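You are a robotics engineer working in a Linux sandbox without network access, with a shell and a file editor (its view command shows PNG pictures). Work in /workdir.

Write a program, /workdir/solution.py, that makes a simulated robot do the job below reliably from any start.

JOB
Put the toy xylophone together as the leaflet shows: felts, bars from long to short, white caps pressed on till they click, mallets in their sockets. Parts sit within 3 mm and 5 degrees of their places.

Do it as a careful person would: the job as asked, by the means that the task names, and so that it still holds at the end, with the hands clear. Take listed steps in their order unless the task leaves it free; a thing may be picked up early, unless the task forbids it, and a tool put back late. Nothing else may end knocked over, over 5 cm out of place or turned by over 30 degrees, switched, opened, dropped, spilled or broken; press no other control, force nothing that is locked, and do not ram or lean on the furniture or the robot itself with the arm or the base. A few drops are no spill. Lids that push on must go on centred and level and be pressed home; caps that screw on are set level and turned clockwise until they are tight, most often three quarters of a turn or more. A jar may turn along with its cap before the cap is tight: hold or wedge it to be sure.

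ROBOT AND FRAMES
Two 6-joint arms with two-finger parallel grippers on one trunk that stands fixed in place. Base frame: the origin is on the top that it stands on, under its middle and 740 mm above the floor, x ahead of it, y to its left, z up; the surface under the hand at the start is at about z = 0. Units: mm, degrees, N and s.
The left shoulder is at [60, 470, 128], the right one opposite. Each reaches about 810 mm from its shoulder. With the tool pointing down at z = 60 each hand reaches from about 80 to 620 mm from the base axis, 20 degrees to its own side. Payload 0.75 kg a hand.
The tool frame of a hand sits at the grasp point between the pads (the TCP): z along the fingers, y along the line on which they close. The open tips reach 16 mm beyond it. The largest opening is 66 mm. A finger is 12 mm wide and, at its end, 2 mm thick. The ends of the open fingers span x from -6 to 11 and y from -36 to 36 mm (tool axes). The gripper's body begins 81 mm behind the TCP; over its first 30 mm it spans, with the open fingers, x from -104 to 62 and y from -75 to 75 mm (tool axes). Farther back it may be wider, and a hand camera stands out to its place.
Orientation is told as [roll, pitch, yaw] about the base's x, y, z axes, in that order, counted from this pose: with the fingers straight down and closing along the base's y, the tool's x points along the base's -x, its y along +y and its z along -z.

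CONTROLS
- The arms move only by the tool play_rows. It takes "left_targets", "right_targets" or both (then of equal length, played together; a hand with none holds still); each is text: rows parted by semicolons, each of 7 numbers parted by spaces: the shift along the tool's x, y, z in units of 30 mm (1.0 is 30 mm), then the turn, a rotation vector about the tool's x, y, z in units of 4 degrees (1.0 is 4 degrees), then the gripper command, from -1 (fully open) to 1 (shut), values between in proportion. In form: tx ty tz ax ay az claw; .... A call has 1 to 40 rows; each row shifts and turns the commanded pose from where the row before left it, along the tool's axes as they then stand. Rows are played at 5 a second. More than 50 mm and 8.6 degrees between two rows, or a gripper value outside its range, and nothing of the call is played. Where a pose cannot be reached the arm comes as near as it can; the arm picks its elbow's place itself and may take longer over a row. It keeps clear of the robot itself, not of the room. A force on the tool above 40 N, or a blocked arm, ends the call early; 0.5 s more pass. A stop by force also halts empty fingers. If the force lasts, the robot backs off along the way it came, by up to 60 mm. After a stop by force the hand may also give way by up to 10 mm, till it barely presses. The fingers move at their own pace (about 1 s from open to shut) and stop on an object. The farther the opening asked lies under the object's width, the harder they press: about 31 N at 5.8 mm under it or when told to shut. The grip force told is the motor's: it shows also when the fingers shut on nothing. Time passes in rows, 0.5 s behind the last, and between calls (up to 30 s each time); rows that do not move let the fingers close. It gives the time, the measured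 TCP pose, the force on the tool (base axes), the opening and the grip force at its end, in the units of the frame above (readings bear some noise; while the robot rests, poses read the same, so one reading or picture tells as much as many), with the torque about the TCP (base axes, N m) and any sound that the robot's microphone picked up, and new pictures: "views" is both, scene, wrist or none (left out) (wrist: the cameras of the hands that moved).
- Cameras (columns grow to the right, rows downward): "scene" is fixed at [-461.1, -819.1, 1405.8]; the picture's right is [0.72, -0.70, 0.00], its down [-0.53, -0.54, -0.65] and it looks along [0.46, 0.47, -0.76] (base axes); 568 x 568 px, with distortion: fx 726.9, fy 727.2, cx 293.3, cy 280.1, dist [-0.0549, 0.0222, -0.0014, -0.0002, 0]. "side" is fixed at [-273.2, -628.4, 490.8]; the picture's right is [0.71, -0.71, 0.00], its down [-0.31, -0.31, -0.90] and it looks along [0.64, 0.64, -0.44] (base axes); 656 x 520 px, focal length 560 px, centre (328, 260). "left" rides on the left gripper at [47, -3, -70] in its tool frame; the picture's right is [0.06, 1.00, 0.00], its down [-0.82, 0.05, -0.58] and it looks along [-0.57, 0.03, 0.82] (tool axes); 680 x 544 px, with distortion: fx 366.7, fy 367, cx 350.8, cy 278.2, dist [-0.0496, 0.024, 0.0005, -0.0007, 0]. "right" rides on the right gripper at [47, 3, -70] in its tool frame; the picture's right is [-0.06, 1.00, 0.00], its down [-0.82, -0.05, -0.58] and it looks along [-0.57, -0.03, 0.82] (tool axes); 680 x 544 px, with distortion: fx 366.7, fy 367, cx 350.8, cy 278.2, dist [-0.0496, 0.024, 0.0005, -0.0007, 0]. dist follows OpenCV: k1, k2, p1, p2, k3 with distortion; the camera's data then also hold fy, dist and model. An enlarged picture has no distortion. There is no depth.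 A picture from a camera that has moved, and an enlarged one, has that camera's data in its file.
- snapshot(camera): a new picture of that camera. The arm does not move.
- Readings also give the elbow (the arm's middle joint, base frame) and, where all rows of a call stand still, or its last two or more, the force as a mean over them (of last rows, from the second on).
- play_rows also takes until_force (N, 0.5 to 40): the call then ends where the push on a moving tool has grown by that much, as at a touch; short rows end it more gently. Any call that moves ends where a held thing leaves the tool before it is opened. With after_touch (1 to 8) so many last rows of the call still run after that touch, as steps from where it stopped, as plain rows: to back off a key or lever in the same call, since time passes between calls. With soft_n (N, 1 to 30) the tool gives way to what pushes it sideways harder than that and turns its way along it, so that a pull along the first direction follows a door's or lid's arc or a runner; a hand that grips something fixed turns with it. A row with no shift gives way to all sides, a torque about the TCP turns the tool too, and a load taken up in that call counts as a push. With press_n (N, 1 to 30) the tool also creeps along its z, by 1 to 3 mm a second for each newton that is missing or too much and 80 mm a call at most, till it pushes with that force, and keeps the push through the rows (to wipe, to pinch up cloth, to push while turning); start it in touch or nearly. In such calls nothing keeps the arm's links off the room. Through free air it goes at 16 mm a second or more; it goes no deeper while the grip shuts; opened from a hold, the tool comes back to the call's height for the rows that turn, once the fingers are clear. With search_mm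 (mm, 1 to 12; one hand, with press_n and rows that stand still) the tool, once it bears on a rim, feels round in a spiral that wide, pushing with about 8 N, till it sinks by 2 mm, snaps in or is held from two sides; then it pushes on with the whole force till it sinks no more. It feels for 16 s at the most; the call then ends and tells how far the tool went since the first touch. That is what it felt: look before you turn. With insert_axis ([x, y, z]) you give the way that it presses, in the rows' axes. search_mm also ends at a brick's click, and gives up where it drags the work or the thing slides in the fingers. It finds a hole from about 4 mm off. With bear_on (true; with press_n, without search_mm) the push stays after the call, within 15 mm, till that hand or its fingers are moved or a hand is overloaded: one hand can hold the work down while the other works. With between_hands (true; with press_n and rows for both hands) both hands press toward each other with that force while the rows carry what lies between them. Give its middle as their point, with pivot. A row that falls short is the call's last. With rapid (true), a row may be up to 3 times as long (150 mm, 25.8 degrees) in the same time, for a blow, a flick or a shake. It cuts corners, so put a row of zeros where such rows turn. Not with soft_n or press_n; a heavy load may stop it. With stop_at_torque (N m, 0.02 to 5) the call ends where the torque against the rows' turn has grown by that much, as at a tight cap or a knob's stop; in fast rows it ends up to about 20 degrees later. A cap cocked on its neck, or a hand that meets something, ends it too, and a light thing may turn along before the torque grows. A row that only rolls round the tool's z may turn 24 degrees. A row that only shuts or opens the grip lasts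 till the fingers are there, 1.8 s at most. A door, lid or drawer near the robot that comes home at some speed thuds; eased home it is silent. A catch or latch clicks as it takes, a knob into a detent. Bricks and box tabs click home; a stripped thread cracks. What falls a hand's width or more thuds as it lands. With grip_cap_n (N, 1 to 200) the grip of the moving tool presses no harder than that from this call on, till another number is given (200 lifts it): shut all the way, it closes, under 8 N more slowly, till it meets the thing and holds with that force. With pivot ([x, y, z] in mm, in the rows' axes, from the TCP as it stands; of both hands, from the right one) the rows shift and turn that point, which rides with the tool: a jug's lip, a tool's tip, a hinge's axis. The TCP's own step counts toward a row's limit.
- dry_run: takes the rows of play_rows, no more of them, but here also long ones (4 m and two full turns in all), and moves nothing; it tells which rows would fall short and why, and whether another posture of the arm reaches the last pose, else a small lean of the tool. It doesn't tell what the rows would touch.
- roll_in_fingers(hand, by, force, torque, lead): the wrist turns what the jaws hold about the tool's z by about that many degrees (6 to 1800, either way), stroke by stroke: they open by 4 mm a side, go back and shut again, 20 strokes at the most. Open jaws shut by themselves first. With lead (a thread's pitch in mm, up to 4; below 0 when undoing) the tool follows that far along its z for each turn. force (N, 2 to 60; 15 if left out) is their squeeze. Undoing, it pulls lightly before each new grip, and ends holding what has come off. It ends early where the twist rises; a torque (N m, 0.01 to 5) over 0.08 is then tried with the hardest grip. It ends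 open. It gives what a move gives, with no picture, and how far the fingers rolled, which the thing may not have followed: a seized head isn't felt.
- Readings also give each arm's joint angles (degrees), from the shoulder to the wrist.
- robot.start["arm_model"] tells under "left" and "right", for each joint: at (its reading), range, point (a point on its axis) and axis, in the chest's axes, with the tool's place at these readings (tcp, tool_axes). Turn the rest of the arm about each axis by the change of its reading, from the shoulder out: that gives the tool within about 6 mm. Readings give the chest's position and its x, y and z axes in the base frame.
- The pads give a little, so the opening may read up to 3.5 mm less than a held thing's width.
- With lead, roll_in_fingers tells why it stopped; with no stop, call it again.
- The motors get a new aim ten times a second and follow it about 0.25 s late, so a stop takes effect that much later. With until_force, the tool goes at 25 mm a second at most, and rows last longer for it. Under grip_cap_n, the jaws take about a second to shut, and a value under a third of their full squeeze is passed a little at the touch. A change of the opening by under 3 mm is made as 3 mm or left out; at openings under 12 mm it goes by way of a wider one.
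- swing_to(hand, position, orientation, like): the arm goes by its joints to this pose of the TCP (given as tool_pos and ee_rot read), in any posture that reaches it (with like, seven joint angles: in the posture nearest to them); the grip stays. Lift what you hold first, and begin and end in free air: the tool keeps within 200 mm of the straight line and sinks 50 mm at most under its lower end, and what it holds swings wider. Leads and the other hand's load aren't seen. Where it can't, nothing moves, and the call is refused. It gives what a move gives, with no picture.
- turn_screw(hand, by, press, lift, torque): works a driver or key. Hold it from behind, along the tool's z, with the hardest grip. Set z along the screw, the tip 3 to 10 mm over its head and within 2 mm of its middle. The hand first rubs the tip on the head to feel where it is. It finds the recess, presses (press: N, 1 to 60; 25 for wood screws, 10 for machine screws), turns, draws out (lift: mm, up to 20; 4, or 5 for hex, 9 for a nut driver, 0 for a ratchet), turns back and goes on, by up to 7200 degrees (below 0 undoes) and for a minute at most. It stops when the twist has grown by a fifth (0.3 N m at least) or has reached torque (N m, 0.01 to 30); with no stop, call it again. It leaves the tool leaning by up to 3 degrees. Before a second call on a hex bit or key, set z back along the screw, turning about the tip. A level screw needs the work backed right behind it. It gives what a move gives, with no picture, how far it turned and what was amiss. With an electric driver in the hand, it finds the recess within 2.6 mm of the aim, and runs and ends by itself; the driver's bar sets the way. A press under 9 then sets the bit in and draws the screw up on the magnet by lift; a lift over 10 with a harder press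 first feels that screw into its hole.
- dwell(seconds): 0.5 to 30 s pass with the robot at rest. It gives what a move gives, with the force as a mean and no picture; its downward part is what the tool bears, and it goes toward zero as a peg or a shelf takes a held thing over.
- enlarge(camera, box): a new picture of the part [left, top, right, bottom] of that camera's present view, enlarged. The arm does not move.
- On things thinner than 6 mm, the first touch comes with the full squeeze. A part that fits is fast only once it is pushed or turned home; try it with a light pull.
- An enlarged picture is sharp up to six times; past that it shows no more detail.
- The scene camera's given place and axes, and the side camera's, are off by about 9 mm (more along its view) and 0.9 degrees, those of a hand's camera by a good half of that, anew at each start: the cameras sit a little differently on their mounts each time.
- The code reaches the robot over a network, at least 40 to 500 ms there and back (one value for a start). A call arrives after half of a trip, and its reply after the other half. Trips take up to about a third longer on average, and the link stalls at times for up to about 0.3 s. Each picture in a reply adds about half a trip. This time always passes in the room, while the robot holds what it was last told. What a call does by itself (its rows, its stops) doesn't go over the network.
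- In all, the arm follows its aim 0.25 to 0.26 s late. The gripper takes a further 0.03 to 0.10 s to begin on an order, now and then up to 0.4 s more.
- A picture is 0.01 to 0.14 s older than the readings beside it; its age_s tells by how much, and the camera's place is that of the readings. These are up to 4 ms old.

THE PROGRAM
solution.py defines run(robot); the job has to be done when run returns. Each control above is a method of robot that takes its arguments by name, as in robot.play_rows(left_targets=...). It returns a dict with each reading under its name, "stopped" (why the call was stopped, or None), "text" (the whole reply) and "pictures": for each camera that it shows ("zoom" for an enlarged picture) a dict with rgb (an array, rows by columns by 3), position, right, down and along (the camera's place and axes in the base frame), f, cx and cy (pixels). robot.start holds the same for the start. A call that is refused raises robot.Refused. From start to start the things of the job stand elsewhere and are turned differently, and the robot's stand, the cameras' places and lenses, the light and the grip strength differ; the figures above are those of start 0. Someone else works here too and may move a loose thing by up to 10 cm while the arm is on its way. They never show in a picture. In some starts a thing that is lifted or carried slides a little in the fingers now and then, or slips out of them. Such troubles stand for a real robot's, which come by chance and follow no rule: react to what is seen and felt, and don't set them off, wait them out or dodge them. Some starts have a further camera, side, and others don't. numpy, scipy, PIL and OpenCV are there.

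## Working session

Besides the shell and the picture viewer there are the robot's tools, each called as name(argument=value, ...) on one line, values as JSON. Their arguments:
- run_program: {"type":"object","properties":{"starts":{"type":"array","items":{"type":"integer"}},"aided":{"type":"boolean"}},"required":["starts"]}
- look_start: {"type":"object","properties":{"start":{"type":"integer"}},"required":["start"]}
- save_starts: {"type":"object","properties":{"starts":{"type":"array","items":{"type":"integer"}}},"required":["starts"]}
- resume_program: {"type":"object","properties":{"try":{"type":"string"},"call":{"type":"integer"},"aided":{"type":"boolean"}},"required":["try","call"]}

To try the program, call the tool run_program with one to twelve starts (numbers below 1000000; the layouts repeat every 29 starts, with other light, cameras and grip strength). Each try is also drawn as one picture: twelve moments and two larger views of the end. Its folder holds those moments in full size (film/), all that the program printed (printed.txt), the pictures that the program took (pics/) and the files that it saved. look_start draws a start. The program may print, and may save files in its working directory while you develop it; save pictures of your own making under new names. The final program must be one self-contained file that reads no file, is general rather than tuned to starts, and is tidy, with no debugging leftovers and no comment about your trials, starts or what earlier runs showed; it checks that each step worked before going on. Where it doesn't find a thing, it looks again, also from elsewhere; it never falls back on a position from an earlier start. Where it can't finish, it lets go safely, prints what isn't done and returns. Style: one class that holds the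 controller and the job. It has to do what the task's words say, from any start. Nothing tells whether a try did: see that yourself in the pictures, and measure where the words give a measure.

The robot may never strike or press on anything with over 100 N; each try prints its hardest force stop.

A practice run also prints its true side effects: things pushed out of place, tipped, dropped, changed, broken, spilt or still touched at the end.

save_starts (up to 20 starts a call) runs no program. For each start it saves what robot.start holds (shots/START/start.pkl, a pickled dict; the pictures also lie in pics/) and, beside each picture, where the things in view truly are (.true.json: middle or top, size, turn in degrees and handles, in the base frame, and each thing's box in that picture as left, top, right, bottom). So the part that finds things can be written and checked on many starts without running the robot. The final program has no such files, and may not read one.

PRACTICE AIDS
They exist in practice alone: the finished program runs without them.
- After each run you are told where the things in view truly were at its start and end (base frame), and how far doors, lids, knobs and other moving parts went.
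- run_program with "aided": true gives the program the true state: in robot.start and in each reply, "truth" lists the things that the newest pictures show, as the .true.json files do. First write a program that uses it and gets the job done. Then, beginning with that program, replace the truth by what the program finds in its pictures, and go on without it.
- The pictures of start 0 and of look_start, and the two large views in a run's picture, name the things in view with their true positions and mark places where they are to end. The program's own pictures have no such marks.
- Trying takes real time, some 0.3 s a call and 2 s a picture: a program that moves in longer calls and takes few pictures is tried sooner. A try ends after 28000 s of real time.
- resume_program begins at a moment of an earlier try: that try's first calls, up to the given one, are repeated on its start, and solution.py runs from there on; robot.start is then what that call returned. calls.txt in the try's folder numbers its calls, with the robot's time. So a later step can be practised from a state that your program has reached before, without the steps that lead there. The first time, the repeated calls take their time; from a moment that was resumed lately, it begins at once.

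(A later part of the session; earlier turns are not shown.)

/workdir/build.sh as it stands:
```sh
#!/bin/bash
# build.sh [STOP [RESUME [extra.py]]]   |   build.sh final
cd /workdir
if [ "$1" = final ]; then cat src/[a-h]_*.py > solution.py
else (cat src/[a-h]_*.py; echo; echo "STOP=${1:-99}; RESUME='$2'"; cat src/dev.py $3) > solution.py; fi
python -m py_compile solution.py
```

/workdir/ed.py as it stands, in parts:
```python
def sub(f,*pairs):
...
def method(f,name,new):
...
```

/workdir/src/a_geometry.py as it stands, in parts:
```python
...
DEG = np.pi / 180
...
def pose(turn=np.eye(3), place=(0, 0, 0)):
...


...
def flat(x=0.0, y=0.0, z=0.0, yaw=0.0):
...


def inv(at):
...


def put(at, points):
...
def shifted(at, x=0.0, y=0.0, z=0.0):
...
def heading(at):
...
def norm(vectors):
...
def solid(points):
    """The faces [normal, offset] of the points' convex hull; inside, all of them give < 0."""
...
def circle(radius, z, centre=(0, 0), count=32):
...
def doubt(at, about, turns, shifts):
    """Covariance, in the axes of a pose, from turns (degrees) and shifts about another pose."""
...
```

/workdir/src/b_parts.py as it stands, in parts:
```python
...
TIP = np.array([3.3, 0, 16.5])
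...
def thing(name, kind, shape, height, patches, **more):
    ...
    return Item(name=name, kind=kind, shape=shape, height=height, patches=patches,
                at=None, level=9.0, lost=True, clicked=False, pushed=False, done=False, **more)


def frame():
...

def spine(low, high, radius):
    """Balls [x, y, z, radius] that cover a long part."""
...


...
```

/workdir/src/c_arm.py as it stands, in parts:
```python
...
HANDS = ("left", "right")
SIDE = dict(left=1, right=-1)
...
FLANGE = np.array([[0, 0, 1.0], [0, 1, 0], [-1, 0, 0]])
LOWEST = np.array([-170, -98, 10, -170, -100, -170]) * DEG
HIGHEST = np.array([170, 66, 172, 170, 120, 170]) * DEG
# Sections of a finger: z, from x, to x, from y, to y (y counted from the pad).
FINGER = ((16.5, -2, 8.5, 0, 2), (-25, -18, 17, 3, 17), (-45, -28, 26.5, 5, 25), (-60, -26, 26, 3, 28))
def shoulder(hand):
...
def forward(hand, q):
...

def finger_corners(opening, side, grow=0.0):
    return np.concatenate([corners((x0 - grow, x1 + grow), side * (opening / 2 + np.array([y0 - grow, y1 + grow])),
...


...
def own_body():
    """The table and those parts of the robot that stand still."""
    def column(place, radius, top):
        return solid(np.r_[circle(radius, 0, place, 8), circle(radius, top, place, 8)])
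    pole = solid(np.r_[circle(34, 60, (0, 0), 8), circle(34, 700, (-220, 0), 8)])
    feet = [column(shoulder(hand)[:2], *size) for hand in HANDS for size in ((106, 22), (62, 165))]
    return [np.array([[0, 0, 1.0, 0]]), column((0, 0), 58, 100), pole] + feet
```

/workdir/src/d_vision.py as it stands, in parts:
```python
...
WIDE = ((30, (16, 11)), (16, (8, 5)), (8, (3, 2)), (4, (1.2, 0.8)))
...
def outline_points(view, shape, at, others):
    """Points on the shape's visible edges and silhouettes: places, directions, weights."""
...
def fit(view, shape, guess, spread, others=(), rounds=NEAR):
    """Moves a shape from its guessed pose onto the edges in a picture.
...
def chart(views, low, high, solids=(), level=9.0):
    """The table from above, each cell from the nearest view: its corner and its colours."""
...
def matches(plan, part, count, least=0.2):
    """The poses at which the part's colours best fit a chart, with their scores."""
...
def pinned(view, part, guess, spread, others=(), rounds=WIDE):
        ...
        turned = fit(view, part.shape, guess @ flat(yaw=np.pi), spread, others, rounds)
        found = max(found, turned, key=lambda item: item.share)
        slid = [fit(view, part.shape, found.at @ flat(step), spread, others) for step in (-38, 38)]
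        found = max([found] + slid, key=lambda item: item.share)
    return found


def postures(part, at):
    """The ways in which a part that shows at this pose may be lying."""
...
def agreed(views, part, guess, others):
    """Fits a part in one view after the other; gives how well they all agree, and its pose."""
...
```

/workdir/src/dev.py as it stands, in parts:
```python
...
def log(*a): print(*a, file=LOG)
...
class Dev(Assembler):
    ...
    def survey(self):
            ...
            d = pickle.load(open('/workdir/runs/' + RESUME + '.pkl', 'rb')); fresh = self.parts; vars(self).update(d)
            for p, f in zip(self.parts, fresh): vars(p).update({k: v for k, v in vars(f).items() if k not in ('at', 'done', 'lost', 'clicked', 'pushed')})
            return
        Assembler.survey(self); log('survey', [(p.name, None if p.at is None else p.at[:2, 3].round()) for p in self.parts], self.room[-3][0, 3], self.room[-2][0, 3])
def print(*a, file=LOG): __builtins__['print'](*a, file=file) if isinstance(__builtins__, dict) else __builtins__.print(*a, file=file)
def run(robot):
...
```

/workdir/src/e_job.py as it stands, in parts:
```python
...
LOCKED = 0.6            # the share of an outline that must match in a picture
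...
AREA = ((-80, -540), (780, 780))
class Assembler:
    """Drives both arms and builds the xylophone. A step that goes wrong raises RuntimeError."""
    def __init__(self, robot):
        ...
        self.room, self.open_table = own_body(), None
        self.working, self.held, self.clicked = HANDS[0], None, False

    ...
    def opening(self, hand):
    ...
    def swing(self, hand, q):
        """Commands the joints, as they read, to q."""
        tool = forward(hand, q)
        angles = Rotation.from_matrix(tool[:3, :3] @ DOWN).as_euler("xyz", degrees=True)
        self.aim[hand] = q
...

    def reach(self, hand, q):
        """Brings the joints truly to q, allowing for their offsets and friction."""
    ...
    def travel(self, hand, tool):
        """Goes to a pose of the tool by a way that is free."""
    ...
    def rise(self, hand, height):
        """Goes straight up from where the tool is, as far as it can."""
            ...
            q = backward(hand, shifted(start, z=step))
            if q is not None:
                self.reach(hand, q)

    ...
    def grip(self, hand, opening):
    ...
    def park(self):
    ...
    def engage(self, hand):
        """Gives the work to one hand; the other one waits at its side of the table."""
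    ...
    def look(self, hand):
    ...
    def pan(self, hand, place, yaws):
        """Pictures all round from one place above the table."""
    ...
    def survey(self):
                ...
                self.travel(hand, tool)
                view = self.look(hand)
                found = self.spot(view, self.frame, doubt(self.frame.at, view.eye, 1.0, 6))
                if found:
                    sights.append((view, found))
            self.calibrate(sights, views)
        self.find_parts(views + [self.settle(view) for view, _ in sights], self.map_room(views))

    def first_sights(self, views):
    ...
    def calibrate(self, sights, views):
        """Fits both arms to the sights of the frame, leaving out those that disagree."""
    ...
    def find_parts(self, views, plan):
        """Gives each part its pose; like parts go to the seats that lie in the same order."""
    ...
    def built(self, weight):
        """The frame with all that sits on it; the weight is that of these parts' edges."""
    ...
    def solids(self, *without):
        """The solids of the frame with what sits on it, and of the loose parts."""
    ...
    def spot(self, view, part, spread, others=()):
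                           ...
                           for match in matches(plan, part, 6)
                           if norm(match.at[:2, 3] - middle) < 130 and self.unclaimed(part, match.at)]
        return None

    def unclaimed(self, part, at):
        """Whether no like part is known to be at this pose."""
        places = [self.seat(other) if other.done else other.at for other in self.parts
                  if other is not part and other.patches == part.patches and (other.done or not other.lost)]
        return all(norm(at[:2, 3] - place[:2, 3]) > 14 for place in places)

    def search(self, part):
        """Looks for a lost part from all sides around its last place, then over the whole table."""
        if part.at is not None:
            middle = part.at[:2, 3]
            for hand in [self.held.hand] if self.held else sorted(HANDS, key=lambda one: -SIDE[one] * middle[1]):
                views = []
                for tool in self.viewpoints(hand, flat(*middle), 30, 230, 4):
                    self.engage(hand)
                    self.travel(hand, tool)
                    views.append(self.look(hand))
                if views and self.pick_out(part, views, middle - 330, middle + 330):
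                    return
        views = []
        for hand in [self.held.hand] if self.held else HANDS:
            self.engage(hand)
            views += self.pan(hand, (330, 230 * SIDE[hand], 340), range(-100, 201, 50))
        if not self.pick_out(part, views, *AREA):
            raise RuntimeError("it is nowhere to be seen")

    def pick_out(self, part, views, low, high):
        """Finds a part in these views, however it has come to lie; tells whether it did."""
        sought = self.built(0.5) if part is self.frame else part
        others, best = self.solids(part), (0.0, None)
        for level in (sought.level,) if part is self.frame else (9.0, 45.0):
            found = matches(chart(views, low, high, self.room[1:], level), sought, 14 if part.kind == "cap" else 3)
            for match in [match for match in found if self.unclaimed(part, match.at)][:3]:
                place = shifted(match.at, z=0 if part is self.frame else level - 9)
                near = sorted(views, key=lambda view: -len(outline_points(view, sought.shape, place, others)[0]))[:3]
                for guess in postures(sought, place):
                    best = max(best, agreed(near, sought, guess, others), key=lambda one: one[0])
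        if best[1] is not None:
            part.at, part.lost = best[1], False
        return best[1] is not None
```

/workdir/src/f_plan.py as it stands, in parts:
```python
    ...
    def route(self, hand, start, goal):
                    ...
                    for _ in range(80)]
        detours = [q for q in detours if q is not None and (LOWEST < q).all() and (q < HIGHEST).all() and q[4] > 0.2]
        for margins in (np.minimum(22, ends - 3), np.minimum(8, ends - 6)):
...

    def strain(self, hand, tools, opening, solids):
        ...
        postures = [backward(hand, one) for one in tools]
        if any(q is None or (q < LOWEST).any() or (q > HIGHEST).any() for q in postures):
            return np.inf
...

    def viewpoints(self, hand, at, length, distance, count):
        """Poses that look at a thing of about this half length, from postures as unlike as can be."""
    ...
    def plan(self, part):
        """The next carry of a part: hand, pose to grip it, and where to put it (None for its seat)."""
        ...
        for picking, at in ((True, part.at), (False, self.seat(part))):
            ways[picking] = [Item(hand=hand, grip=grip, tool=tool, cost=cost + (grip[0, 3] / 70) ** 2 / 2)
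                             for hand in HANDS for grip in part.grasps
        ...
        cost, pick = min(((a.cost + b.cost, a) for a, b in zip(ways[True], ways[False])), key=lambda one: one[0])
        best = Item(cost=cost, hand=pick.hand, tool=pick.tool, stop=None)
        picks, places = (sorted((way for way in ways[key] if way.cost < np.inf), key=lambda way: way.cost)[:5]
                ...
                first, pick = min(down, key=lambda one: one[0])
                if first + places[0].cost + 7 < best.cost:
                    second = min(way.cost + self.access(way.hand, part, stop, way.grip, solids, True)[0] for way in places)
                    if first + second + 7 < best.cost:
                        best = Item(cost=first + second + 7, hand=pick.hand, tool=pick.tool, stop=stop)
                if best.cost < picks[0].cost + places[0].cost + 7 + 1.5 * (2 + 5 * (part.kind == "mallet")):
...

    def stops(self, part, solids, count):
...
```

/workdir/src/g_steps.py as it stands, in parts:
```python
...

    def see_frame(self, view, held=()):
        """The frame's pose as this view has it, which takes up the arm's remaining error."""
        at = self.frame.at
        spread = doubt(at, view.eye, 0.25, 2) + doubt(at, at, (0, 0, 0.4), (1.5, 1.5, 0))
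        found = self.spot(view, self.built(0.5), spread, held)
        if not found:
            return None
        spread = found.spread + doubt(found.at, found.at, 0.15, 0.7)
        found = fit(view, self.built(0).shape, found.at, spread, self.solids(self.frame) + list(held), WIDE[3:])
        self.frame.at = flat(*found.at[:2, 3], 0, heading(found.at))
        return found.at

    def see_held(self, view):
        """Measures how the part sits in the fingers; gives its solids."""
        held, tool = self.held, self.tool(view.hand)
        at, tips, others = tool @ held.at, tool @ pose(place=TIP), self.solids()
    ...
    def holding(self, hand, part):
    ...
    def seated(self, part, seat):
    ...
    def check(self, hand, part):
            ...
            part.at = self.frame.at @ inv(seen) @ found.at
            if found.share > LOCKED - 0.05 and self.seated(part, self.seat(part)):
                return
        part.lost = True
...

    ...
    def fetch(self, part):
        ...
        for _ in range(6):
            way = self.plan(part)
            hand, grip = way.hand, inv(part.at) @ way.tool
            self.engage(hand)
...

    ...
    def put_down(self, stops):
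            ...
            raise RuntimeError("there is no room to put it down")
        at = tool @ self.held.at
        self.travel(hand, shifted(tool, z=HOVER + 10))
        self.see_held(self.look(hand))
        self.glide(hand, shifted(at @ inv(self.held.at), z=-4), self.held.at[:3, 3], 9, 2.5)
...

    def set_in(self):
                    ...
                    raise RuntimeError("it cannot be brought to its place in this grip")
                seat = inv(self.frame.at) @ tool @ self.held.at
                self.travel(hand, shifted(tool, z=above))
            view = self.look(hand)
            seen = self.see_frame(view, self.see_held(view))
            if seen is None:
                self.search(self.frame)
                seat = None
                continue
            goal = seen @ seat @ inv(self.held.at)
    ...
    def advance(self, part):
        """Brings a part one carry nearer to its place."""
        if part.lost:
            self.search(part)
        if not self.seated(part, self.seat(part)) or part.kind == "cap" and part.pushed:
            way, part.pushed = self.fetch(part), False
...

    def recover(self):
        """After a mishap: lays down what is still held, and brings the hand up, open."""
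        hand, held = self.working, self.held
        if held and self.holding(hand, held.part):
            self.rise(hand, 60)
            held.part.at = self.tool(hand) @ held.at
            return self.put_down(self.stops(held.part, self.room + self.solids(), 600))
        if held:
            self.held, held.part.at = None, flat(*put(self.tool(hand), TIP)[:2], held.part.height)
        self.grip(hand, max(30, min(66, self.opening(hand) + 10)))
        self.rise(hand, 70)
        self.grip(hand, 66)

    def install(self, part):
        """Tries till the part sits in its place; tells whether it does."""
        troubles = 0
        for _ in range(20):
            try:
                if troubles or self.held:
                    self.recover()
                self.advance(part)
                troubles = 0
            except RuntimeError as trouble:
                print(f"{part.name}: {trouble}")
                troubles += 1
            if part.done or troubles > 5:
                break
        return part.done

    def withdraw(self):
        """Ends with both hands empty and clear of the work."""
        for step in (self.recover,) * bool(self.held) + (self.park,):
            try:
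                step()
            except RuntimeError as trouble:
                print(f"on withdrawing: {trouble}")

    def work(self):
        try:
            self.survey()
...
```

```bash
cd /workdir && cat ed.py && cat > m1.py <<'E'
from ed import *
sub('c_', '''LOWEST = np.array([-170, -98, 10, -170, -100, -170]) * DEG
HIGHEST = np.array([170, 66, 172, 170, 120, 170]) * DEG
''', '''LOWEST = np.array([-174, -103, 3, -174, -104, -174]) * DEG
HIGHEST = np.array([174, 69, 177, 174, 125, 174]) * DEG
''', '''def finger_corners(''', '''def within_limits(q, spare=8 * DEG):
    return q is not None and (LOWEST + spare < q).all() and (q < HIGHEST - spare).all()


def finger_corners(''', '''    def column(place, radius, top):
        return solid(np.r_[circle(radius, 0, place, 8), circle(radius, top, place, 8)])
''', '''    def column(place, *sections):
        return solid(np.concatenate([circle(radius, height, place, 12) for radius, height in sections]))
''', '''    feet = [column(shoulder(hand)[:2], *size) for hand in HANDS for size in ((106, 22), (62, 165))]
    return [np.array([[0, 0, 1.0, 0]]), column((0, 0), 58, 100), pole] + feet''',
'''    feet = [column(shoulder(hand)[:2], (106, 0), (122, 25), (122, 72), (62, 165)) for hand in HANDS]
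    return [np.array([[0, 0, 1.0, 0]]), column((0, 0), (56, 0), (56, 100)), pole] + feet''')
sub('f_', '''if q is not None and (LOWEST < q).all() and (q < HIGHEST).all() and q[4] > 0.2]''', '''if within_limits(q) and q[4] > 0.2]''',
'''        if any(q is None or (q < LOWEST).any() or (q > HIGHEST).any() for q in postures):''', '''        if not all(map(within_limits, postures)):''',
'''cost=cost + (grip[0, 3] / 70) ** 2 / 2)''', '''cost=cost + dislike(part, hand, grip))''',
'''if first + places[0].cost + 7 < best.cost''', '''if first + places[0].cost + 7 < best.cost''',
'''        best = Item(cost=cost, hand=pick.hand, tool=pick.tool, stop=None)''', '''        best = Item(cost=cost, hand=pick.hand, grip=pick.grip, tool=pick.tool, stop=None)''',
'''hand=pick.hand, tool=pick.tool, stop=stop)''', '''hand=pick.hand, grip=pick.grip, tool=pick.tool, stop=stop)''')
sub('b_', '''def spine(''', '''def dislike(part, hand, grip):
    """What speaks against a grip: that it is off the middle, or like one that has failed."""
    alike = sum(hand == way.hand and norm(grip[:3, 2] - way.grip[:3, 2]) < 0.2 for way in part.failed)
    return (grip[0, 3] / 70) ** 2 / 2 + 1.5 * alike


def spine(''', '''clicked=False, pushed=False, done=False''', '''clicked=False, pushed=False, done=False, failed=[]''')
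sub('d_', '''        found = max(found, turned, key=lambda item: item.share)
        slid = [fit(view, part.shape, found.at @ flat(step), spread, others) for step in (-38, 38)]
        found = max([found] + slid, key=lambda item: item.share)
''', '''        found = turned if turned.share > found.share + 0.03 else found
        slid = max((fit(view, part.shape, found.at @ flat(step), spread, others) for step in (-38, 38)),
                   key=lambda item: item.share)
        found = slid if slid.share > found.share + 0.03 else found
''')
sub('e_', '''        tool = forward(hand, q)
        angles =''', '''        q = np.clip(q, LOWEST, HIGHEST)
        tool = forward(hand, q)
        angles =''', '''            if q is not None:
                self.reach(hand, q)''', '''            if within_limits(q, 2 * DEG):
                self.reach(hand, q)''',
'''        self.working, self.held, self.clicked = HANDS[0], None, False''', '''        self.working, self.way, self.held, self.clicked = HANDS[0], None, None, False''')
method('e_','unclaimed','''    def unclaimed(self, part, at):
        """Whether no like part is known to be at this pose."""
        places = [self.seat(other) if other.done else other.at for other in self.parts
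                  if other is not part and other.patches == part.patches and (other.done or not other.lost)]
        return all(norm(put(place, part.balls[:, :3])[:, :2] - at[:2, 3]).min() > 14 for place in places)
''')
method('e_','search','''    def search(self, part):
        """Looks for a lost part from all sides around its last place, then over the whole table."""
        hands = [hand for hand in HANDS if not self.held or self.held.hand != hand]
        if part.at is not None:
            middle = part.at[:2, 3]
            for hand in sorted(hands, key=lambda one: -SIDE[one] * middle[1]):
                views = []
                for tool in self.viewpoints(hand, flat(*middle), 30, 230, 4):
                    self.engage(hand)
                    self.travel(hand, tool)
                    views.append(self.look(hand))
                if views and self.pick_out(part, views, middle - 330, middle + 330):
                    return
        views = []
        for hand in hands:
            self.engage(hand)
            views += self.pan(hand, (330, 230 * SIDE[hand], 320), range(-100, 201, 50))
        if not self.pick_out(part, views, *AREA):
            raise RuntimeError(f"the {part.name} is nowhere to be seen")
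''')
method('e_','pick_out','''    def pick_out(self, part, views, low, high):
        """Finds a part in these views, however it has come to lie; tells whether it did."""
        sought = self.built(0.5) if part is self.frame else part
        others, best = self.solids(part), (0.0, None)
        places = [[at] for at in ([part.at] if part is self.frame else [self.seat(part)])]
        for level in (sought.level,) if part is self.frame else (9.0, 45.0):
            found = matches(chart(views, low, high, self.room[1:], level), sought, 14 if part.kind == "cap" else 3)
            places += [postures(sought, shifted(match.at, z=0 if part is self.frame else level - 9))
                       for match in found if self.unclaimed(part, match.at)][:3]
        for guesses in places:
            near = sorted(views, key=lambda view: -len(outline_points(view, sought.shape, guesses[0], others)[0]))[:3]
            for guess in guesses:
                score, at = agreed(near, sought, guess, others)
                if at is not None and part is not self.frame and self.seated(part, at):
                    score *= 10
                best = max(best, (score, at), key=lambda one: one[0])
        if best[1] is not None:
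            part.at, part.lost = best[1], False
        return best[1] is not None
''')
method('g_','see_frame','''    def see_frame(self, view, held=()):
        """The frame's pose as this view has it, which takes up the arm's remaining error."""
        at, others = self.frame.at, self.solids(self.frame) + list(held)
        spread = doubt(at, view.eye, 0.25, 2) + doubt(at, at, (0, 0, 0.4), (1.5, 1.5, 0))
        found = fit(view, self.built(0.5).shape, at, spread, others)
        if found.share < LOCKED:
            wider = fit(view, self.built(0.5).shape, at, 4 * spread, others, WIDE)
            found = wider if wider.share > found.share + 0.03 else found
        if found.share < LOCKED - 0.12 or found.count < 40:
            return None
        spread = found.spread + doubt(found.at, found.at, 0.15, 0.7)
        found = fit(view, self.built(0).shape, found.at, spread, others, WIDE[3:])
        self.frame.at = flat(*found.at[:2, 3], 0, heading(found.at))
        return found.at
''')
method('g_','seated','''    def seated(self, part, at):
        """Whether a part that is seen at this pose is on its pins or in its socket."""
        seat, axis = self.seat(part), 2 if part.kind == "cap" else 0
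        lean = norm(np.cross(at[:3, axis], seat[:3, axis])) / DEG
        return norm(put(at, part.lead) - put(seat, part.lead)) < 3.5 and lean < (9 if part.kind == "cap" else 5)
''')
sub('g_', '''self.seated(part, self.seat(part)):
                return''', '''self.seated(part, part.at):
                return''', '''if not self.seated(part, self.seat(part)) or''', '''if not self.seated(part, part.at) or''',
'''            way = self.plan(part)
''', '''            way = self.way = self.plan(part)
''', '''                seat = inv(self.frame.at) @ tool @ self.held.at
                self.travel''', '''                seat = inv(self.frame.at) @ tool @ self.held.at
                self.engage(hand)
                self.travel''', '''            if seen is None:
                self.search(self.frame)
                seat = None''', '''            if seen is None:
                self.rise(hand, 60)
                self.search(self.frame)
                seat = None''', '''        at = tool @ self.held.at
        self.travel''', '''        at = tool @ self.held.at
        self.engage(hand)
        self.travel''', '''        if seen is None:
            raise RuntimeError("the frame is not where it was")''', '''        if seen is None:
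            self.frame.lost = True
            raise RuntimeError("the frame is not where it was")''', '''        if part.lost:
            self.search(part)
''', '''        for sought in (self.frame, part):
            if sought.lost:
                self.search(sought)
''', '''        view = self.look(hand)
        seen = self.see_frame(view)
        if seen is not None:''', '''        view = self.look(hand)
        seen = self.see_frame(view)
        self.frame.lost = seen is None
        if seen is not None:''')
sub('e_', '''            self.calibrate(sights, views)
        self.find_parts(''', '''            self.calibrate(sights, views)
        self.frame.lost = False
        self.find_parts(''')
method('g_','recover','''    def recover(self):
        """After a mishap: lays down what is still held, and brings the hand up, open."""
        hand, held = self.held.hand if self.held else self.working, self.held
        tips = put(self.tool(hand), TIP)
        if held and self.holding(hand, held.part):
            self.rise(hand, np.clip(140 - tips[2], 0, 60))
            held.part.at = self.tool(hand) @ held.at
            return self.put_down(self.stops(held.part, self.room + self.solids(), 600))
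        if held:
            self.held, held.part.at = None, flat(*tips[:2], held.part.height)
        self.grip(hand, np.clip(self.opening(hand) + 10, 30, 66))
        self.rise(hand, np.clip(150 - tips[2], 0, 70))
        self.grip(hand, 66)
''')
method('g_','install','''    def install(self, part):
        """Tries till the part sits in its place; tells whether it does."""
        troubles = 0
        for _ in range(20):
            try:
                if troubles:
                    self.recover()
                self.way = None
                self.advance(part)
                troubles = 0
            except RuntimeError as trouble:
                print(f"{part.name}: {trouble}")
                part.failed += [self.way] * bool(self.way)
                troubles += 1
            if part.done or troubles > 5:
                break
        return part.done
''')
method('g_','withdraw','''    def withdraw(self):
        """Ends with both hands empty and clear of the work."""
        for _ in range(3):
            try:
                if not self.parts[-1].done:
                    self.recover()
                return self.park()
            except RuntimeError as trouble:
                print(f"on withdrawing: {trouble}")
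''')
sub('dev', "('at', 'done', 'lost', 'clicked', 'pushed')", "('at', 'done', 'lost', 'clicked', 'pushed', 'failed')", "            return\n        Assembler.survey", "            self.frame.lost = False; self.room = own_body() + self.room[len(self.room) - 4:]\n            for p in self.parts + [self.frame]: vars(p).setdefault('failed', [])\n            return\n        Assembler.survey")
E
python m1.py && ./build.sh && grep -n "def doubt" -A16 src/a_geometry.py
```

```text
def sub(f,*pairs):
    f='/workdir/src/'+[n for n in __import__('os').listdir('/workdir/src') if n.startswith(f)][0]; s=open(f).read()
    for a,b in zip(pairs[::2],pairs[1::2]):
        assert s.count(a)==1,(f,s.count(a),a[:60]); s=s.replace(a,b)
    open(f,'w').write(s)
def method(f,name,new):
    import re
    f='/workdir/src/'+[n for n in __import__('os').listdir('/workdir/src') if n.startswith(f)][0]; s=open(f).read()
    m=re.search(r'^( *)def '+name+r'\(',s,re.M); ind=m.group(1); e=re.compile(r'\n\n+(?= {0,%d}\S)'%len(ind)).search(s,m.end())
    s=s[:m.start()]+new.strip('\n')+(s[e.start():] if e else '\n'); open(f,'w').write(s)
157:def doubt(at, about, turns, shifts):
158-    """Covariance, in the axes of a pose, from turns (degrees) and shifts about another pose."""
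159-    link = inv(at) @ about
160-    turn, lever = link[:3, :3], np.cross(link[:3, 3], link[:3, :3].T).T
161-    spread = np.block([[turn, np.zeros((3, 3))], [lever, turn]]) * np.r_[np.ones(3) * turns * DEG,
162-                                                                        np.ones(3) * shifts]
163-    return spread @ spread.T
```

run_program(starts=[1,2,3,11,12,14,21,26])

```text
start 1: the program did not end by itself; ended at 107 s after 86 calls; force stops 0; side effects: none; picture: runs/024_start1/film.png
truly, at the start (base frame, mm): xylophone frame middle [343.0, 26.0, 28.0], turned -94.0 degrees; felt strip middle [459.0, 27.0, 13.0], turned -89.0 degrees; felt strip middle [507.0, 27.0, 13.0], turned -89.0 degrees; red xylophone bar middle [631.0, -299.0, 5.0], turned -47.0 degrees; orange xylophone bar middle [589.0, 480.0, 5.0], turned -117.0 degrees; yellow xylophone bar middle [159.0, -27.0, 5.0], turned -98.0 degrees; green xylophone bar middle [224.0, 313.0, 5.0], turned 160.0 degrees; teal xylophone bar middle [314.0, 483.0, 5.0], turned -39.0 degrees; blue xylophone bar middle [106.0, -258.0, 5.0], turned -119.0 degrees; purple xylophone bar middle [165.0, 112.0, 5.0], turned -172.0 degrees; pink xylophone bar middle [300.0, -326.0, 5.0], turned 86.0 degrees; wooden mallet middle [468.0, -241.0, 15.0], turned 180.0 degrees; wooden mallet middle [512.0, -241.0, 15.0], turned 0.0 degrees; pin cap middle [400.0, 480.0, 7.0], turned -128.0 degrees; pin cap middle [446.0, 202.0, 7.0], turned 172.0 degrees; pin cap middle [223.0, 187.0, 7.0], turned -65.0 degrees
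truly, at the end (base frame, mm): xylophone frame middle [343.0, 26.0, 28.0], turned -94.0 degrees; felt strip middle [459.0, 27.0, 13.0], turned -89.0 degrees; felt strip middle [507.0, 27.0, 13.0], turned -89.0 degrees; red xylophone bar middle [631.0, -299.0, 5.0], turned -47.0 degrees; orange xylophone bar middle [589.0, 480.0, 5.0], turned -117.0 degrees; yellow xylophone bar middle [159.0, -27.0, 5.0], turned -98.0 degrees; green xylophone bar middle [224.0, 313.0, 5.0], turned 160.0 degrees; teal xylophone bar middle [314.0, 483.0, 5.0], turned -39.0 degrees; blue xylophone bar middle [106.0, -258.0, 5.0], turned -119.0 degrees; purple xylophone bar middle [165.0, 112.0, 5.0], turned -172.0 degrees; pink xylophone bar middle [300.0, -326.0, 5.0], turned 86.0 degrees; wooden mallet middle [468.0, -241.0, 15.0], turned 180.0 degrees; wooden mallet middle [512.0, -241.0, 15.0], turned 0.0 degrees; pin cap middle [400.0, 480.0, 7.0], turned -128.0 degrees; pin cap middle [446.0, 202.0, 7.0], turned 172.0 degrees; pin cap middle [223.0, 187.0, 7.0], turned -65.0 degrees

start 2: the program ran to its end; ended at 334 s after 188 calls; force stops 0; side effects: none; picture: runs/024_start2/film.png
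truly, at the start (base frame, mm): xylophone frame middle [278.0, -22.0, 28.0], turned -88.0 degrees; felt strip middle [394.0, 26.0, 13.0], turned -85.0 degrees; felt strip middle [442.0, 31.0, 13.0], turned -85.0 degrees; red xylophone bar middle [276.0, -334.0, 5.0], turned -121.0 degrees; orange xylophone bar middle [285.0, 269.0, 5.0], turned 104.0 degrees; yellow xylophone bar middle [360.0, -353.0, 5.0], turned -88.0 degrees; green xylophone bar middle [49.0, 194.0, 5.0], turned -150.0 degrees; teal xylophone bar middle [382.0, 296.0, 5.0], turned -81.0 degrees; blue xylophone bar middle [109.0, 51.0, 5.0], turned -115.0 degrees; purple xylophone bar middle [100.0, 331.0, 5.0], turned 41.0 degrees; pink xylophone bar middle [130.0, -193.0, 5.0], turned 54.0 degrees; wooden mallet middle [412.0, -250.0, 15.0], turned 178.0 degrees; wooden mallet middle [457.0, -252.0, 15.0], turned -2.0 degrees; pin cap middle [303.0, 441.0, 7.0], turned 59.0 degrees; pin cap middle [222.0, 296.0, 7.0], turned 66.0 degrees; pin cap middle [200.0, 236.0, 7.0], turned -71.0 degrees
truly, at the end (base frame, mm): xylophone frame middle [278.0, -22.0, 28.0], turned -88.0 degrees; felt strip middle [237.0, -10.0, 33.0], turned -85.0 degrees; felt strip middle [317.0, -7.0, 33.0], turned -91.0 degrees; red xylophone bar middle [276.0, -334.0, 5.0], turned -121.0 degrees; orange xylophone bar middle [285.0, 269.0, 5.0], turned 104.0 degrees; yellow xylophone bar middle [360.0, -353.0, 5.0], turned -88.0 degrees; green xylophone bar middle [49.0, 194.0, 5.0], turned -150.0 degrees; teal xylophone bar middle [382.0, 296.0, 5.0], turned -81.0 degrees; blue xylophone bar middle [109.0, 51.0, 5.0], turned -115.0 degrees; purple xylophone bar middle [100.0, 331.0, 5.0], turned 41.0 degrees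; pink xylophone bar middle [130.0, -193.0, 5.0], turned 54.0 degrees; wooden mallet middle [412.0, -250.0, 15.0], turned 178.0 degrees; wooden mallet middle [457.0, -252.0, 15.0], turned -2.0 degrees; pin cap middle [303.0, 441.0, 7.0], turned 59.0 degrees; pin cap middle [222.0, 296.0, 7.0], turned 66.0 degrees; pin cap middle [200.0, 236.0, 7.0], turned -71.0 degrees
done 2

start 3: the program ran to its end; ended at 1223 s after 1049 calls; force stops 0; side effects: none; picture: runs/024_start3/film.png
truly, at the start (base frame, mm): xylophone frame middle [319.0, 23.0, 28.0], turned -89.0 degrees; felt strip middle [428.0, 64.0, 13.0], turned -89.0 degrees; felt strip middle [476.0, 66.0, 13.0], turned -89.0 degrees; red xylophone bar middle [313.0, -275.0, 5.0], turned -68.0 degrees; orange xylophone bar middle [366.0, 315.0, 5.0], turned -81.0 degrees; yellow xylophone bar middle [408.0, -266.0, 5.0], turned -93.0 degrees; green xylophone bar middle [512.0, 443.0, 5.0], turned 171.0 degrees; teal xylophone bar middle [221.0, 402.0, 5.0], turned 48.0 degrees; blue xylophone bar middle [176.0, -239.0, 5.0], turned 69.0 degrees; purple xylophone bar middle [174.0, -71.0, 5.0], turned -140.0 degrees; pink xylophone bar middle [436.0, -390.0, 5.0], turned -177.0 degrees; wooden mallet middle [468.0, -241.0, 15.0], turned 180.0 degrees; wooden mallet middle [512.0, -241.0, 15.0], turned 0.0 degrees; pin cap middle [512.0, 330.0, 7.0], turned 109.0 degrees; pin cap middle [302.0, 419.0, 7.0], turned -78.0 degrees; pin cap middle [83.0, 282.0, 7.0], turned 54.0 degrees
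truly, at the end (base frame, mm): xylophone frame middle [319.0, 23.0, 28.0], turned -89.0 degrees; felt strip middle [278.0, 36.0, 33.0], turned -85.0 degrees; felt strip middle [359.0, 38.0, 33.0], turned -92.0 degrees; red xylophone bar middle [316.0, 170.0, 40.0], turned -179.0 degrees; orange xylophone bar middle [317.0, 133.0, 40.0], turned 1.0 degrees; yellow xylophone bar middle [318.0, 95.0, 40.0], turned 2.0 degrees; green xylophone bar middle [317.0, 56.0, 40.0], turned -179.0 degrees; teal xylophone bar middle [320.0, 19.0, 40.0], turned -178.0 degrees; blue xylophone bar middle [319.0, -20.0, 40.0], turned -179.0 degrees; purple xylophone bar middle [322.0, -59.0, 40.0], turned -179.0 degrees; pink xylophone bar middle [322.0, -96.0, 40.0], turned 1.0 degrees; wooden mallet middle [299.0, -137.0, 89.0], turned 65.0 degrees; wooden mallet middle [347.0, -135.0, 89.0], turned 114.0 degrees; pin cap middle [277.0, 55.0, 53.0], turned -83.0 degrees; pin cap middle [271.0, 131.0, 53.0], turned -138.0 degrees; pin cap middle [283.0, -21.0, 53.0], turned -65.0 degrees
done 20

start 11: the program ran to its end; ended at 1588 s after 1067 calls; force stops 0; side effects: none; picture: runs/024_start11/film.png
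truly, at the start (base frame, mm): xylophone frame middle [322.0, 48.0, 28.0], turned -90.0 degrees; felt strip middle [449.0, 72.0, 13.0], turned -97.0 degrees; felt strip middle [496.0, 66.0, 13.0], turned -97.0 degrees; red xylophone bar middle [317.0, -234.0, 5.0], turned -75.0 degrees; orange xylophone bar middle [380.0, 308.0, 5.0], turned -24.0 degrees; yellow xylophone bar middle [635.0, -289.0, 5.0], turned -120.0 degrees; green xylophone bar middle [210.0, 356.0, 5.0], turned -20.0 degrees; teal xylophone bar middle [565.0, 414.0, 5.0], turned -93.0 degrees; blue xylophone bar middle [239.0, -248.0, 5.0], turned 101.0 degrees; purple xylophone bar middle [156.0, 265.0, 5.0], turned -17.0 degrees; pink xylophone bar middle [477.0, -372.0, 5.0], turned 175.0 degrees; wooden mallet middle [445.0, -231.0, 15.0], turned 171.0 degrees; wooden mallet middle [488.0, -237.0, 15.0], turned -9.0 degrees; pin cap middle [348.0, 445.0, 7.0], turned -25.0 degrees; pin cap middle [456.0, 415.0, 7.0], turned 137.0 degrees; pin cap middle [701.0, 327.0, 7.0], turned 148.0 degrees
truly, at the end (base frame, mm): xylophone frame middle [322.0, 48.0, 28.0], turned -90.0 degrees; felt strip middle [281.0, 61.0, 33.0], turned -86.0 degrees; felt strip middle [363.0, 63.0, 33.0], turned -92.0 degrees; red xylophone bar middle [322.0, 194.0, 40.0], turned -180.0 degrees; orange xylophone bar middle [321.0, 157.0, 40.0], turned 1.0 degrees; yellow xylophone bar middle [321.0, 119.0, 40.0], turned 180.0 degrees; green xylophone bar middle [322.0, 82.0, 40.0], turned -180.0 degrees; teal xylophone bar middle [322.0, 43.0, 40.0], turned 0.0 degrees; blue xylophone bar middle [323.0, 4.0, 40.0], turned 0.0 degrees; purple xylophone bar middle [324.0, -33.0, 40.0], turned -180.0 degrees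; pink xylophone bar middle [322.0, -71.0, 40.0], turned -179.0 degrees; wooden mallet middle [299.0, -111.0, 89.0], turned 84.0 degrees; wooden mallet middle [348.0, -113.0, 89.0], turned 114.0 degrees; pin cap middle [273.0, 195.0, 53.0], turned 5.0 degrees; pin cap middle [278.0, 119.0, 53.0], turned -73.0 degrees; pin cap middle [285.0, 5.0, 53.0], turned 71.0 degrees
done 20

start 12: the program ran to its end; ended at 1562 s after 1262 calls; force stops 0; side effects: none; picture: runs/024_start12/film.png
truly, at the start (base frame, mm): xylophone frame middle [312.0, 40.0, 28.0], turned -79.0 degrees; felt strip middle [455.0, 51.0, 13.0], turned -93.0 degrees; felt strip middle [503.0, 48.0, 13.0], turned -93.0 degrees; red xylophone bar middle [72.0, -145.0, 5.0], turned 70.0 degrees; orange xylophone bar middle [329.0, 339.0, 5.0], turned -65.0 degrees; yellow xylophone bar middle [412.0, -245.0, 5.0], turned -91.0 degrees; green xylophone bar middle [108.0, 245.0, 5.0], turned 27.0 degrees; teal xylophone bar middle [591.0, 453.0, 5.0], turned 140.0 degrees; blue xylophone bar middle [165.0, -311.0, 5.0], turned -21.0 degrees; purple xylophone bar middle [355.0, 489.0, 5.0], turned -148.0 degrees; pink xylophone bar middle [250.0, -226.0, 5.0], turned -7.0 degrees; wooden mallet middle [462.0, -244.0, 15.0], turned -176.0 degrees; wooden mallet middle [507.0, -241.0, 15.0], turned 4.0 degrees; pin cap middle [74.0, 341.0, 7.0], turned -147.0 degrees; pin cap middle [642.0, 274.0, 7.0], turned -63.0 degrees; pin cap middle [459.0, 371.0, 7.0], turned 55.0 degrees
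truly, at the end (base frame, mm): xylophone frame middle [310.0, 44.0, 28.0], turned -80.0 degrees; felt strip middle [268.0, 50.0, 33.0], turned -76.0 degrees; felt strip middle [349.0, 64.0, 33.0], turned -83.0 degrees; red xylophone bar middle [286.0, 187.0, 40.0], turned 10.0 degrees; orange xylophone bar middle [291.0, 151.0, 40.0], turned 10.0 degrees; yellow xylophone bar middle [298.0, 112.0, 40.0], turned -170.0 degrees; green xylophone bar middle [305.0, 76.0, 40.0], turned 10.0 degrees; teal xylophone bar middle [310.0, 39.0, 40.0], turned -170.0 degrees; blue xylophone bar middle [318.0, 1.0, 40.0], turned -170.0 degrees; purple xylophone bar middle [326.0, -37.0, 40.0], turned -170.0 degrees; pink xylophone bar middle [331.0, -74.0, 40.0], turned -170.0 degrees; wooden mallet middle [314.0, -116.0, 89.0], turned 90.0 degrees; wooden mallet middle [361.0, -108.0, 89.0], turned 125.0 degrees; pin cap middle [273.0, 32.0, 53.0], turned 107.0 degrees; pin cap middle [290.0, -42.0, 53.0], turned -103.0 degrees; pin cap middle [264.0, 69.0, 53.0], turned 38.0 degrees
done 20

start 14: the program ran to its end; ended at 1132 s after 851 calls; force stops 0; side effects: none; picture: runs/024_start14/film.png
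truly, at the start (base frame, mm): xylophone frame middle [280.0, -12.0, 28.0], turned -90.0 degrees; felt strip middle [412.0, 10.0, 13.0], turned -87.0 degrees; felt strip middle [459.0, 12.0, 13.0], turned -87.0 degrees; red xylophone bar middle [269.0, -355.0, 5.0], turned -93.0 degrees; orange xylophone bar middle [319.0, 287.0, 5.0], turned -82.0 degrees; yellow xylophone bar middle [172.0, -337.0, 5.0], turned -88.0 degrees; green xylophone bar middle [27.0, 328.0, 5.0], turned 22.0 degrees; teal xylophone bar middle [278.0, 452.0, 5.0], turned -15.0 degrees; blue xylophone bar middle [52.0, -146.0, 5.0], turned -12.0 degrees; purple xylophone bar middle [166.0, 24.0, 5.0], turned -98.0 degrees; pink xylophone bar middle [332.0, -409.0, 5.0], turned -72.0 degrees; wooden mallet middle [420.0, -291.0, 15.0], turned -177.0 degrees; wooden mallet middle [465.0, -288.0, 15.0], turned 3.0 degrees; pin cap middle [457.0, 321.0, 7.0], turned -101.0 degrees; pin cap middle [391.0, 381.0, 7.0], turned -75.0 degrees; pin cap middle [257.0, 316.0, 7.0], turned 24.0 degrees
truly, at the end (base frame, mm): xylophone frame middle [280.0, -12.0, 28.0], turned -90.0 degrees; felt strip middle [241.0, 1.0, 33.0], turned -87.0 degrees; felt strip middle [322.0, 1.0, 33.0], turned -93.0 degrees; red xylophone bar middle [280.0, 135.0, 40.0], turned -180.0 degrees; orange xylophone bar middle [281.0, 97.0, 40.0], turned -180.0 degrees; yellow xylophone bar middle [280.0, 58.0, 40.0], turned 0.0 degrees; green xylophone bar middle [280.0, 21.0, 40.0], turned 0.0 degrees; teal xylophone bar middle [279.0, -17.0, 40.0], turned 180.0 degrees; blue xylophone bar middle [280.0, -56.0, 40.0], turned -180.0 degrees; purple xylophone bar middle [280.0, -92.0, 40.0], turned 180.0 degrees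; pink xylophone bar middle [280.0, -131.0, 40.0], turned 0.0 degrees; wooden mallet middle [420.0, -291.0, 15.0], turned -177.0 degrees; wooden mallet middle [465.0, -288.0, 15.0], turned 3.0 degrees; pin cap middle [236.0, 59.0, 53.0], turned 150.0 degrees; pin cap middle [232.0, 135.0, 53.0], turned -136.0 degrees; pin cap middle [239.0, 21.0, 53.0], turned 135.0 degrees
done 16

start 21: the program did not end by itself; ended at 105 s after 84 calls; force stops 0; side effects: none; picture: runs/024_start21/film.png
truly, at the start (base frame, mm): xylophone frame middle [294.0, 29.0, 28.0], turned -90.0 degrees; felt strip middle [430.0, 61.0, 13.0], turned -93.0 degrees; felt strip middle [478.0, 58.0, 13.0], turned -93.0 degrees; red xylophone bar middle [310.0, -251.0, 5.0], turned -89.0 degrees; orange xylophone bar middle [452.0, 519.0, 5.0], turned 10.0 degrees; yellow xylophone bar middle [87.0, 10.0, 5.0], turned -79.0 degrees; green xylophone bar middle [104.0, 275.0, 5.0], turned -93.0 degrees; teal xylophone bar middle [395.0, 325.0, 5.0], turned -127.0 degrees; blue xylophone bar middle [161.0, -256.0, 5.0], turned 105.0 degrees; purple xylophone bar middle [315.0, 377.0, 5.0], turned -89.0 degrees; pink xylophone bar middle [373.0, -265.0, 5.0], turned -92.0 degrees; wooden mallet middle [473.0, -242.0, 15.0], turned 148.0 degrees; wooden mallet middle [510.0, -266.0, 15.0], turned -32.0 degrees; pin cap middle [485.0, 285.0, 7.0], turned -10.0 degrees; pin cap middle [222.0, 228.0, 7.0], turned 139.0 degrees; pin cap middle [500.0, 359.0, 7.0], turned 159.0 degrees
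truly, at the end (base frame, mm): xylophone frame middle [294.0, 29.0, 28.0], turned -90.0 degrees; felt strip middle [430.0, 61.0, 13.0], turned -93.0 degrees; felt strip middle [478.0, 58.0, 13.0], turned -93.0 degrees; red xylophone bar middle [310.0, -251.0, 5.0], turned -89.0 degrees; orange xylophone bar middle [452.0, 519.0, 5.0], turned 10.0 degrees; yellow xylophone bar middle [87.0, 10.0, 5.0], turned -79.0 degrees; green xylophone bar middle [104.0, 275.0, 5.0], turned -93.0 degrees; teal xylophone bar middle [395.0, 325.0, 5.0], turned -127.0 degrees; blue xylophone bar middle [161.0, -256.0, 5.0], turned 105.0 degrees; purple xylophone bar middle [315.0, 377.0, 5.0], turned -89.0 degrees; pink xylophone bar middle [373.0, -265.0, 5.0], turned -92.0 degrees; wooden mallet middle [473.0, -242.0, 15.0], turned 148.0 degrees; wooden mallet middle [510.0, -266.0, 15.0], turned -32.0 degrees; pin cap middle [485.0, 285.0, 7.0], turned -10.0 degrees; pin cap middle [222.0, 228.0, 7.0], turned 139.0 degrees; pin cap middle [500.0, 359.0, 7.0], turned 159.0 degrees

start 26: the program ran to its end; ended at 1281 s after 1029 calls; force stops 0; side effects: xylo mallet1 is still touched; picture: runs/024_start26/film.png
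truly, at the start (base frame, mm): xylophone frame middle [278.0, 54.0, 28.0], turned 84.0 degrees; felt strip middle [458.0, 22.0, 13.0], turned -93.0 degrees; felt strip middle [506.0, 20.0, 13.0], turned -93.0 degrees; red xylophone bar middle [104.0, -183.0, 5.0], turned -172.0 degrees; orange xylophone bar middle [350.0, 344.0, 5.0], turned -90.0 degrees; yellow xylophone bar middle [365.0, -274.0, 5.0], turned -66.0 degrees; green xylophone bar middle [173.0, 311.0, 5.0], turned -5.0 degrees; teal xylophone bar middle [420.0, 381.0, 5.0], turned 98.0 degrees; blue xylophone bar middle [204.0, -371.0, 5.0], turned 142.0 degrees; purple xylophone bar middle [275.0, 326.0, 5.0], turned -91.0 degrees; pink xylophone bar middle [413.0, -440.0, 5.0], turned 151.0 degrees; wooden mallet middle [466.0, -240.0, 15.0], turned -178.0 degrees; wooden mallet middle [511.0, -238.0, 15.0], turned 2.0 degrees; pin cap middle [475.0, 309.0, 7.0], turned 58.0 degrees; pin cap middle [476.0, 521.0, 7.0], turned 158.0 degrees; pin cap middle [532.0, 333.0, 7.0], turned -61.0 degrees
truly, at the end (base frame, mm): xylophone frame middle [279.0, 53.0, 28.0], turned 84.0 degrees; felt strip middle [238.0, 42.0, 33.0], turned -99.0 degrees; felt strip middle [317.0, 36.0, 33.0], turned -92.0 degrees; red xylophone bar middle [264.0, -93.0, 40.0], turned -5.0 degrees; orange xylophone bar middle [268.0, -56.0, 40.0], turned 174.0 degrees; yellow xylophone bar middle [271.0, -18.0, 40.0], turned -6.0 degrees; green xylophone bar middle [276.0, 21.0, 40.0], turned 174.0 degrees; teal xylophone bar middle [279.0, 59.0, 40.0], turned 174.0 degrees; blue xylophone bar middle [283.0, 96.0, 40.0], turned 174.0 degrees; purple xylophone bar middle [287.0, 134.0, 40.0], turned 174.0 degrees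; pink xylophone bar middle [290.0, 171.0, 40.0], turned 175.0 degrees; wooden mallet middle [466.0, -240.0, 15.0], turned -178.0 degrees; wooden mallet middle [150.0, 35.0, 48.0], turned -47.0 degrees; pin cap middle [314.0, -60.0, 53.0], turned -69.0 degrees; pin cap middle [323.0, 168.0, 53.0], turned 128.0 degrees; pin cap middle [316.0, -22.0, 53.0], turned -79.0 degrees
done 18
```

```bash
cd /workdir && cat > sum.sh <<'E'
#!/bin/bash
for d in runs/$1_start*; do echo "== $d $(grep END $d/log.txt) plans $(grep -c ' plan ' $d/log.txt) relays $(grep ' plan ' $d/log.txt | grep -vc None) push $(grep -c push_home $d/log.txt) thuds $(grep -c -i thud $d/log.txt)"; grep -E "TROUBLE|pick_out|Error|on withdrawing|^survey:" $d/log.txt | sed 's/array//g; s/(the readings.*//' | cut -c1-150 | head -${2:-8}; done
E
chmod +x sum.sh; ./sum.sh 024
```

```text
== runs/024_start1  plans 0 relays 0 push 0 thuds 0
== runs/024_start11 END call 1067 done 20 plans 23 relays 2 push 0 thuds 0
TROUBLE cap 5 call 770 pic 92 it is not where it was
  pick_out cap 5 [93, 94, 95, 96] True (([562. , 316.2,   7. ]), ([0., 0., 1.]))
== runs/024_start12 END call 1262 done 20 plans 22 relays 1 push 6 thuds 0
TROUBLE cap 8 call 1100 pic 111 it does not click
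== runs/024_start14 END call 851 done 16 plans 17 relays 1 push 0 thuds 0
TROUBLE cap 7 call 830 pic 95 neither hand can bring it to its place
TROUBLE cap 7 call 833 pic 95 neither hand can bring it to its place
TROUBLE cap 7 call 836 pic 95 neither hand can bring it to its place
TROUBLE cap 7 call 839 pic 95 neither hand can bring it to its place
TROUBLE cap 7 call 842 pic 95 neither hand can bring it to its place
TROUBLE cap 7 call 845 pic 95 neither hand can bring it to its place
== runs/024_start2 END call 188 done 2 plans 2 relays 0 push 0 thuds 0
TROUBLE red bar call 168 pic 36 neither hand can bring it to its place
TROUBLE red bar call 171 pic 36 neither hand can bring it to its place
TROUBLE red bar call 174 pic 36 neither hand can bring it to its place
TROUBLE red bar call 177 pic 36 neither hand can bring it to its place
TROUBLE red bar call 180 pic 36 neither hand can bring it to its place
TROUBLE red bar call 183 pic 36 neither hand can bring it to its place
== runs/024_start21  plans 0 relays 0 push 0 thuds 0
== runs/024_start26 END call 1029 done 18 plans 21 relays 2 push 0 thuds 0
TROUBLE mallet 1 call 994 pic 109 it cannot be brought to its place in this grip
TROUBLE in recover call 1001 pic 110 it cannot be made out in the fingers
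TROUBLE in recover call 1005 pic 111 it cannot be made out in the fingers
TROUBLE in recover call 1009 pic 112 it cannot be made out in the fingers
TROUBLE in recover call 1013 pic 113 it cannot be made out in the fingers
TROUBLE in recover call 1017 pic 114 it cannot be made out in the fingers
TROUBLE in recover call 1021 pic 115 it cannot be made out in the fingers
on withdrawing: it cannot be made out in the fingers
== runs/024_start3 END call 1049 done 20 plans 24 relays 2 push 0 thuds 0
```

```bash
cd /workdir; free -m; for s in 1 21; do echo == $s; cat runs/024_start$s/printed.txt | tail -n 5 | cut -c1-300; cut -c1-220 runs/024_start$s/log.txt | tail -n 4; tail -n 2 runs/024_start$s/calls.txt; ls -l --time-style=full-iso runs/024_start$s | sort -k7 | tail -n 4 | cut -c25-; done; cat /sys/fs/cgroup/memory.max /sys/fs/cgroup/memory.events 2>/dev/null; for s in 2 14; do grep "^survey" runs/024_start$s/log.txt | sed 's/array//g; s/[][() ]\+/ /g'; done
```

```text
               total        used        free      shared  buff/cache   available
Mem:            3984         283        3771          13         108        3701
Swap:              0           0           0
== 1
calib 6 6 [349.2  25.3] -93.24 [ 0.1 -0.3 -0.4 -0.1  0.  -3.   0.3 -0.  -0.1 -1.4  6.9 -3.1] [ 1.  -0.3 -0.3 -1.1 -2.2  0.2  0.3  0.5  0.3  5.   2.1 -2.9]
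calib 13 13 [348.1  27.6] -93.31 [ 0.6  0.2 -0.3 -0.2  0.2 -2.5 -0.1 -0.2 -0.2  0.1  6.3 -7.4] [ 1.5 -0.2 -0.3 -1.1 -2.3  0.7  0.3  0.5  0.4  5.   2.3 -2.9]
calib 20 20 [349.6  28.4] -93.05 [ 0.7  0.2 -0.3 -0.2  0.2 -2.6 -0.1 -0.2 -0.2  0.1  6.3 -7.4] [ 0.9  0.4 -0.6 -1.  -2.4 -0.1  0.5  0.5  0.3  5.5  5.2 -4.6]
85 107.0 s swing_to
86 107.3 s snapshot
  508975 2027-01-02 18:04:10.226071750 +0000 p027.png
    4096 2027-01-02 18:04:11.530071805 +0000 pics
     469 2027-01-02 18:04:16.710072024 +0000 log.txt
    4096 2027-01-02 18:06:24.098077397 +0000 film
== 21
calib 6 6 [297.6  31.5] -90.94 [ 0.7  0.4  0.2 -0.2  0.6 -2.7 -0.3  0.  -0.1 -0.8 -1.1  2.2] [ 1.2 -0.1 -0.  -0.2 -1.1 -2.1  0.2 -0.1 -0.1 -3.9  1.4  1.2]
calib 13 13 [293.1  29. ] -89.98 [ 0.8  0.1 -0.4 -1.2  1.8 -3.8  0.   0.2  0.  -2.  -2.7  8.4] [ 0.7 -0.2 -0.  -0.2 -1.  -3.5  0.2 -0.1 -0.1 -3.8  1.1  1.4]
calib 20 20 [295.3  30.4] -89.71 [ 1.1  0.1 -0.4 -1.2  1.7 -3.7  0.   0.2  0.  -2.1 -2.7  8.3] [ 0.4  0.1  0.3 -0.1 -1.7 -4.1  0.4 -0.  -0.1 -3.9  3.5 -0.2]
83 104.6 s swing_to
84 104.7 s snapshot
  569530 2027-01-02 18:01:36.658065273 +0000 p027.png
     469 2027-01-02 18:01:38.758065361 +0000 log.txt
    4096 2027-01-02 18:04:07.386071630 +0000 pics
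    4096 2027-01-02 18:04:14.326071923 +0000 film
survey 'felt 1', 394., 26. , 'felt 2', 442., 32. , 'red bar', 276., -334. , 'orange bar', 284., 270. , 'yellow bar', 360., -354. , 'green bar', 48., 194. , 'teal bar', 380., 298. , 'blue bar', 108., 48. , 'purple bar', 100., 330. , 'pink bar', 130., -196. , 'cap 1', 300., 440. , 'cap 2', 356., 414. , 'cap 3', 504., 366. , 'cap 4', 440., 348. , 'cap 5', 220., 294. , 'cap 6', 466., 260. , 'cap 7', 198., 234. , 'cap 8', 456., 224. , 'mallet 1', 414., -232. , 'mallet 2', 460., -234. 656.0 570.0
survey 'felt 1', 412., 14. , 'felt 2', 462., 14. , 'red bar', 270., -352. , 'orange bar', 320., 290. , 'yellow bar', 172., -334. , 'green bar', 26., 330. , 'teal bar', 278., 454. , 'blue bar', 54., -144. , 'purple bar', 168., 26. , 'pink bar', 332., -408. , 'cap 1', 392., 384. , 'cap 2', 424., 340. , 'cap 3', 458., 324. , 'cap 4', 258., 318. , 'cap 5', 498., 300. , 'cap 6', 174., 298. , 'cap 7', 368., 74. , 'cap 8', 440., -252. , 'mallet 1', 420., -270. , 'mallet 2', 466., -268. 680.0 574.0
```

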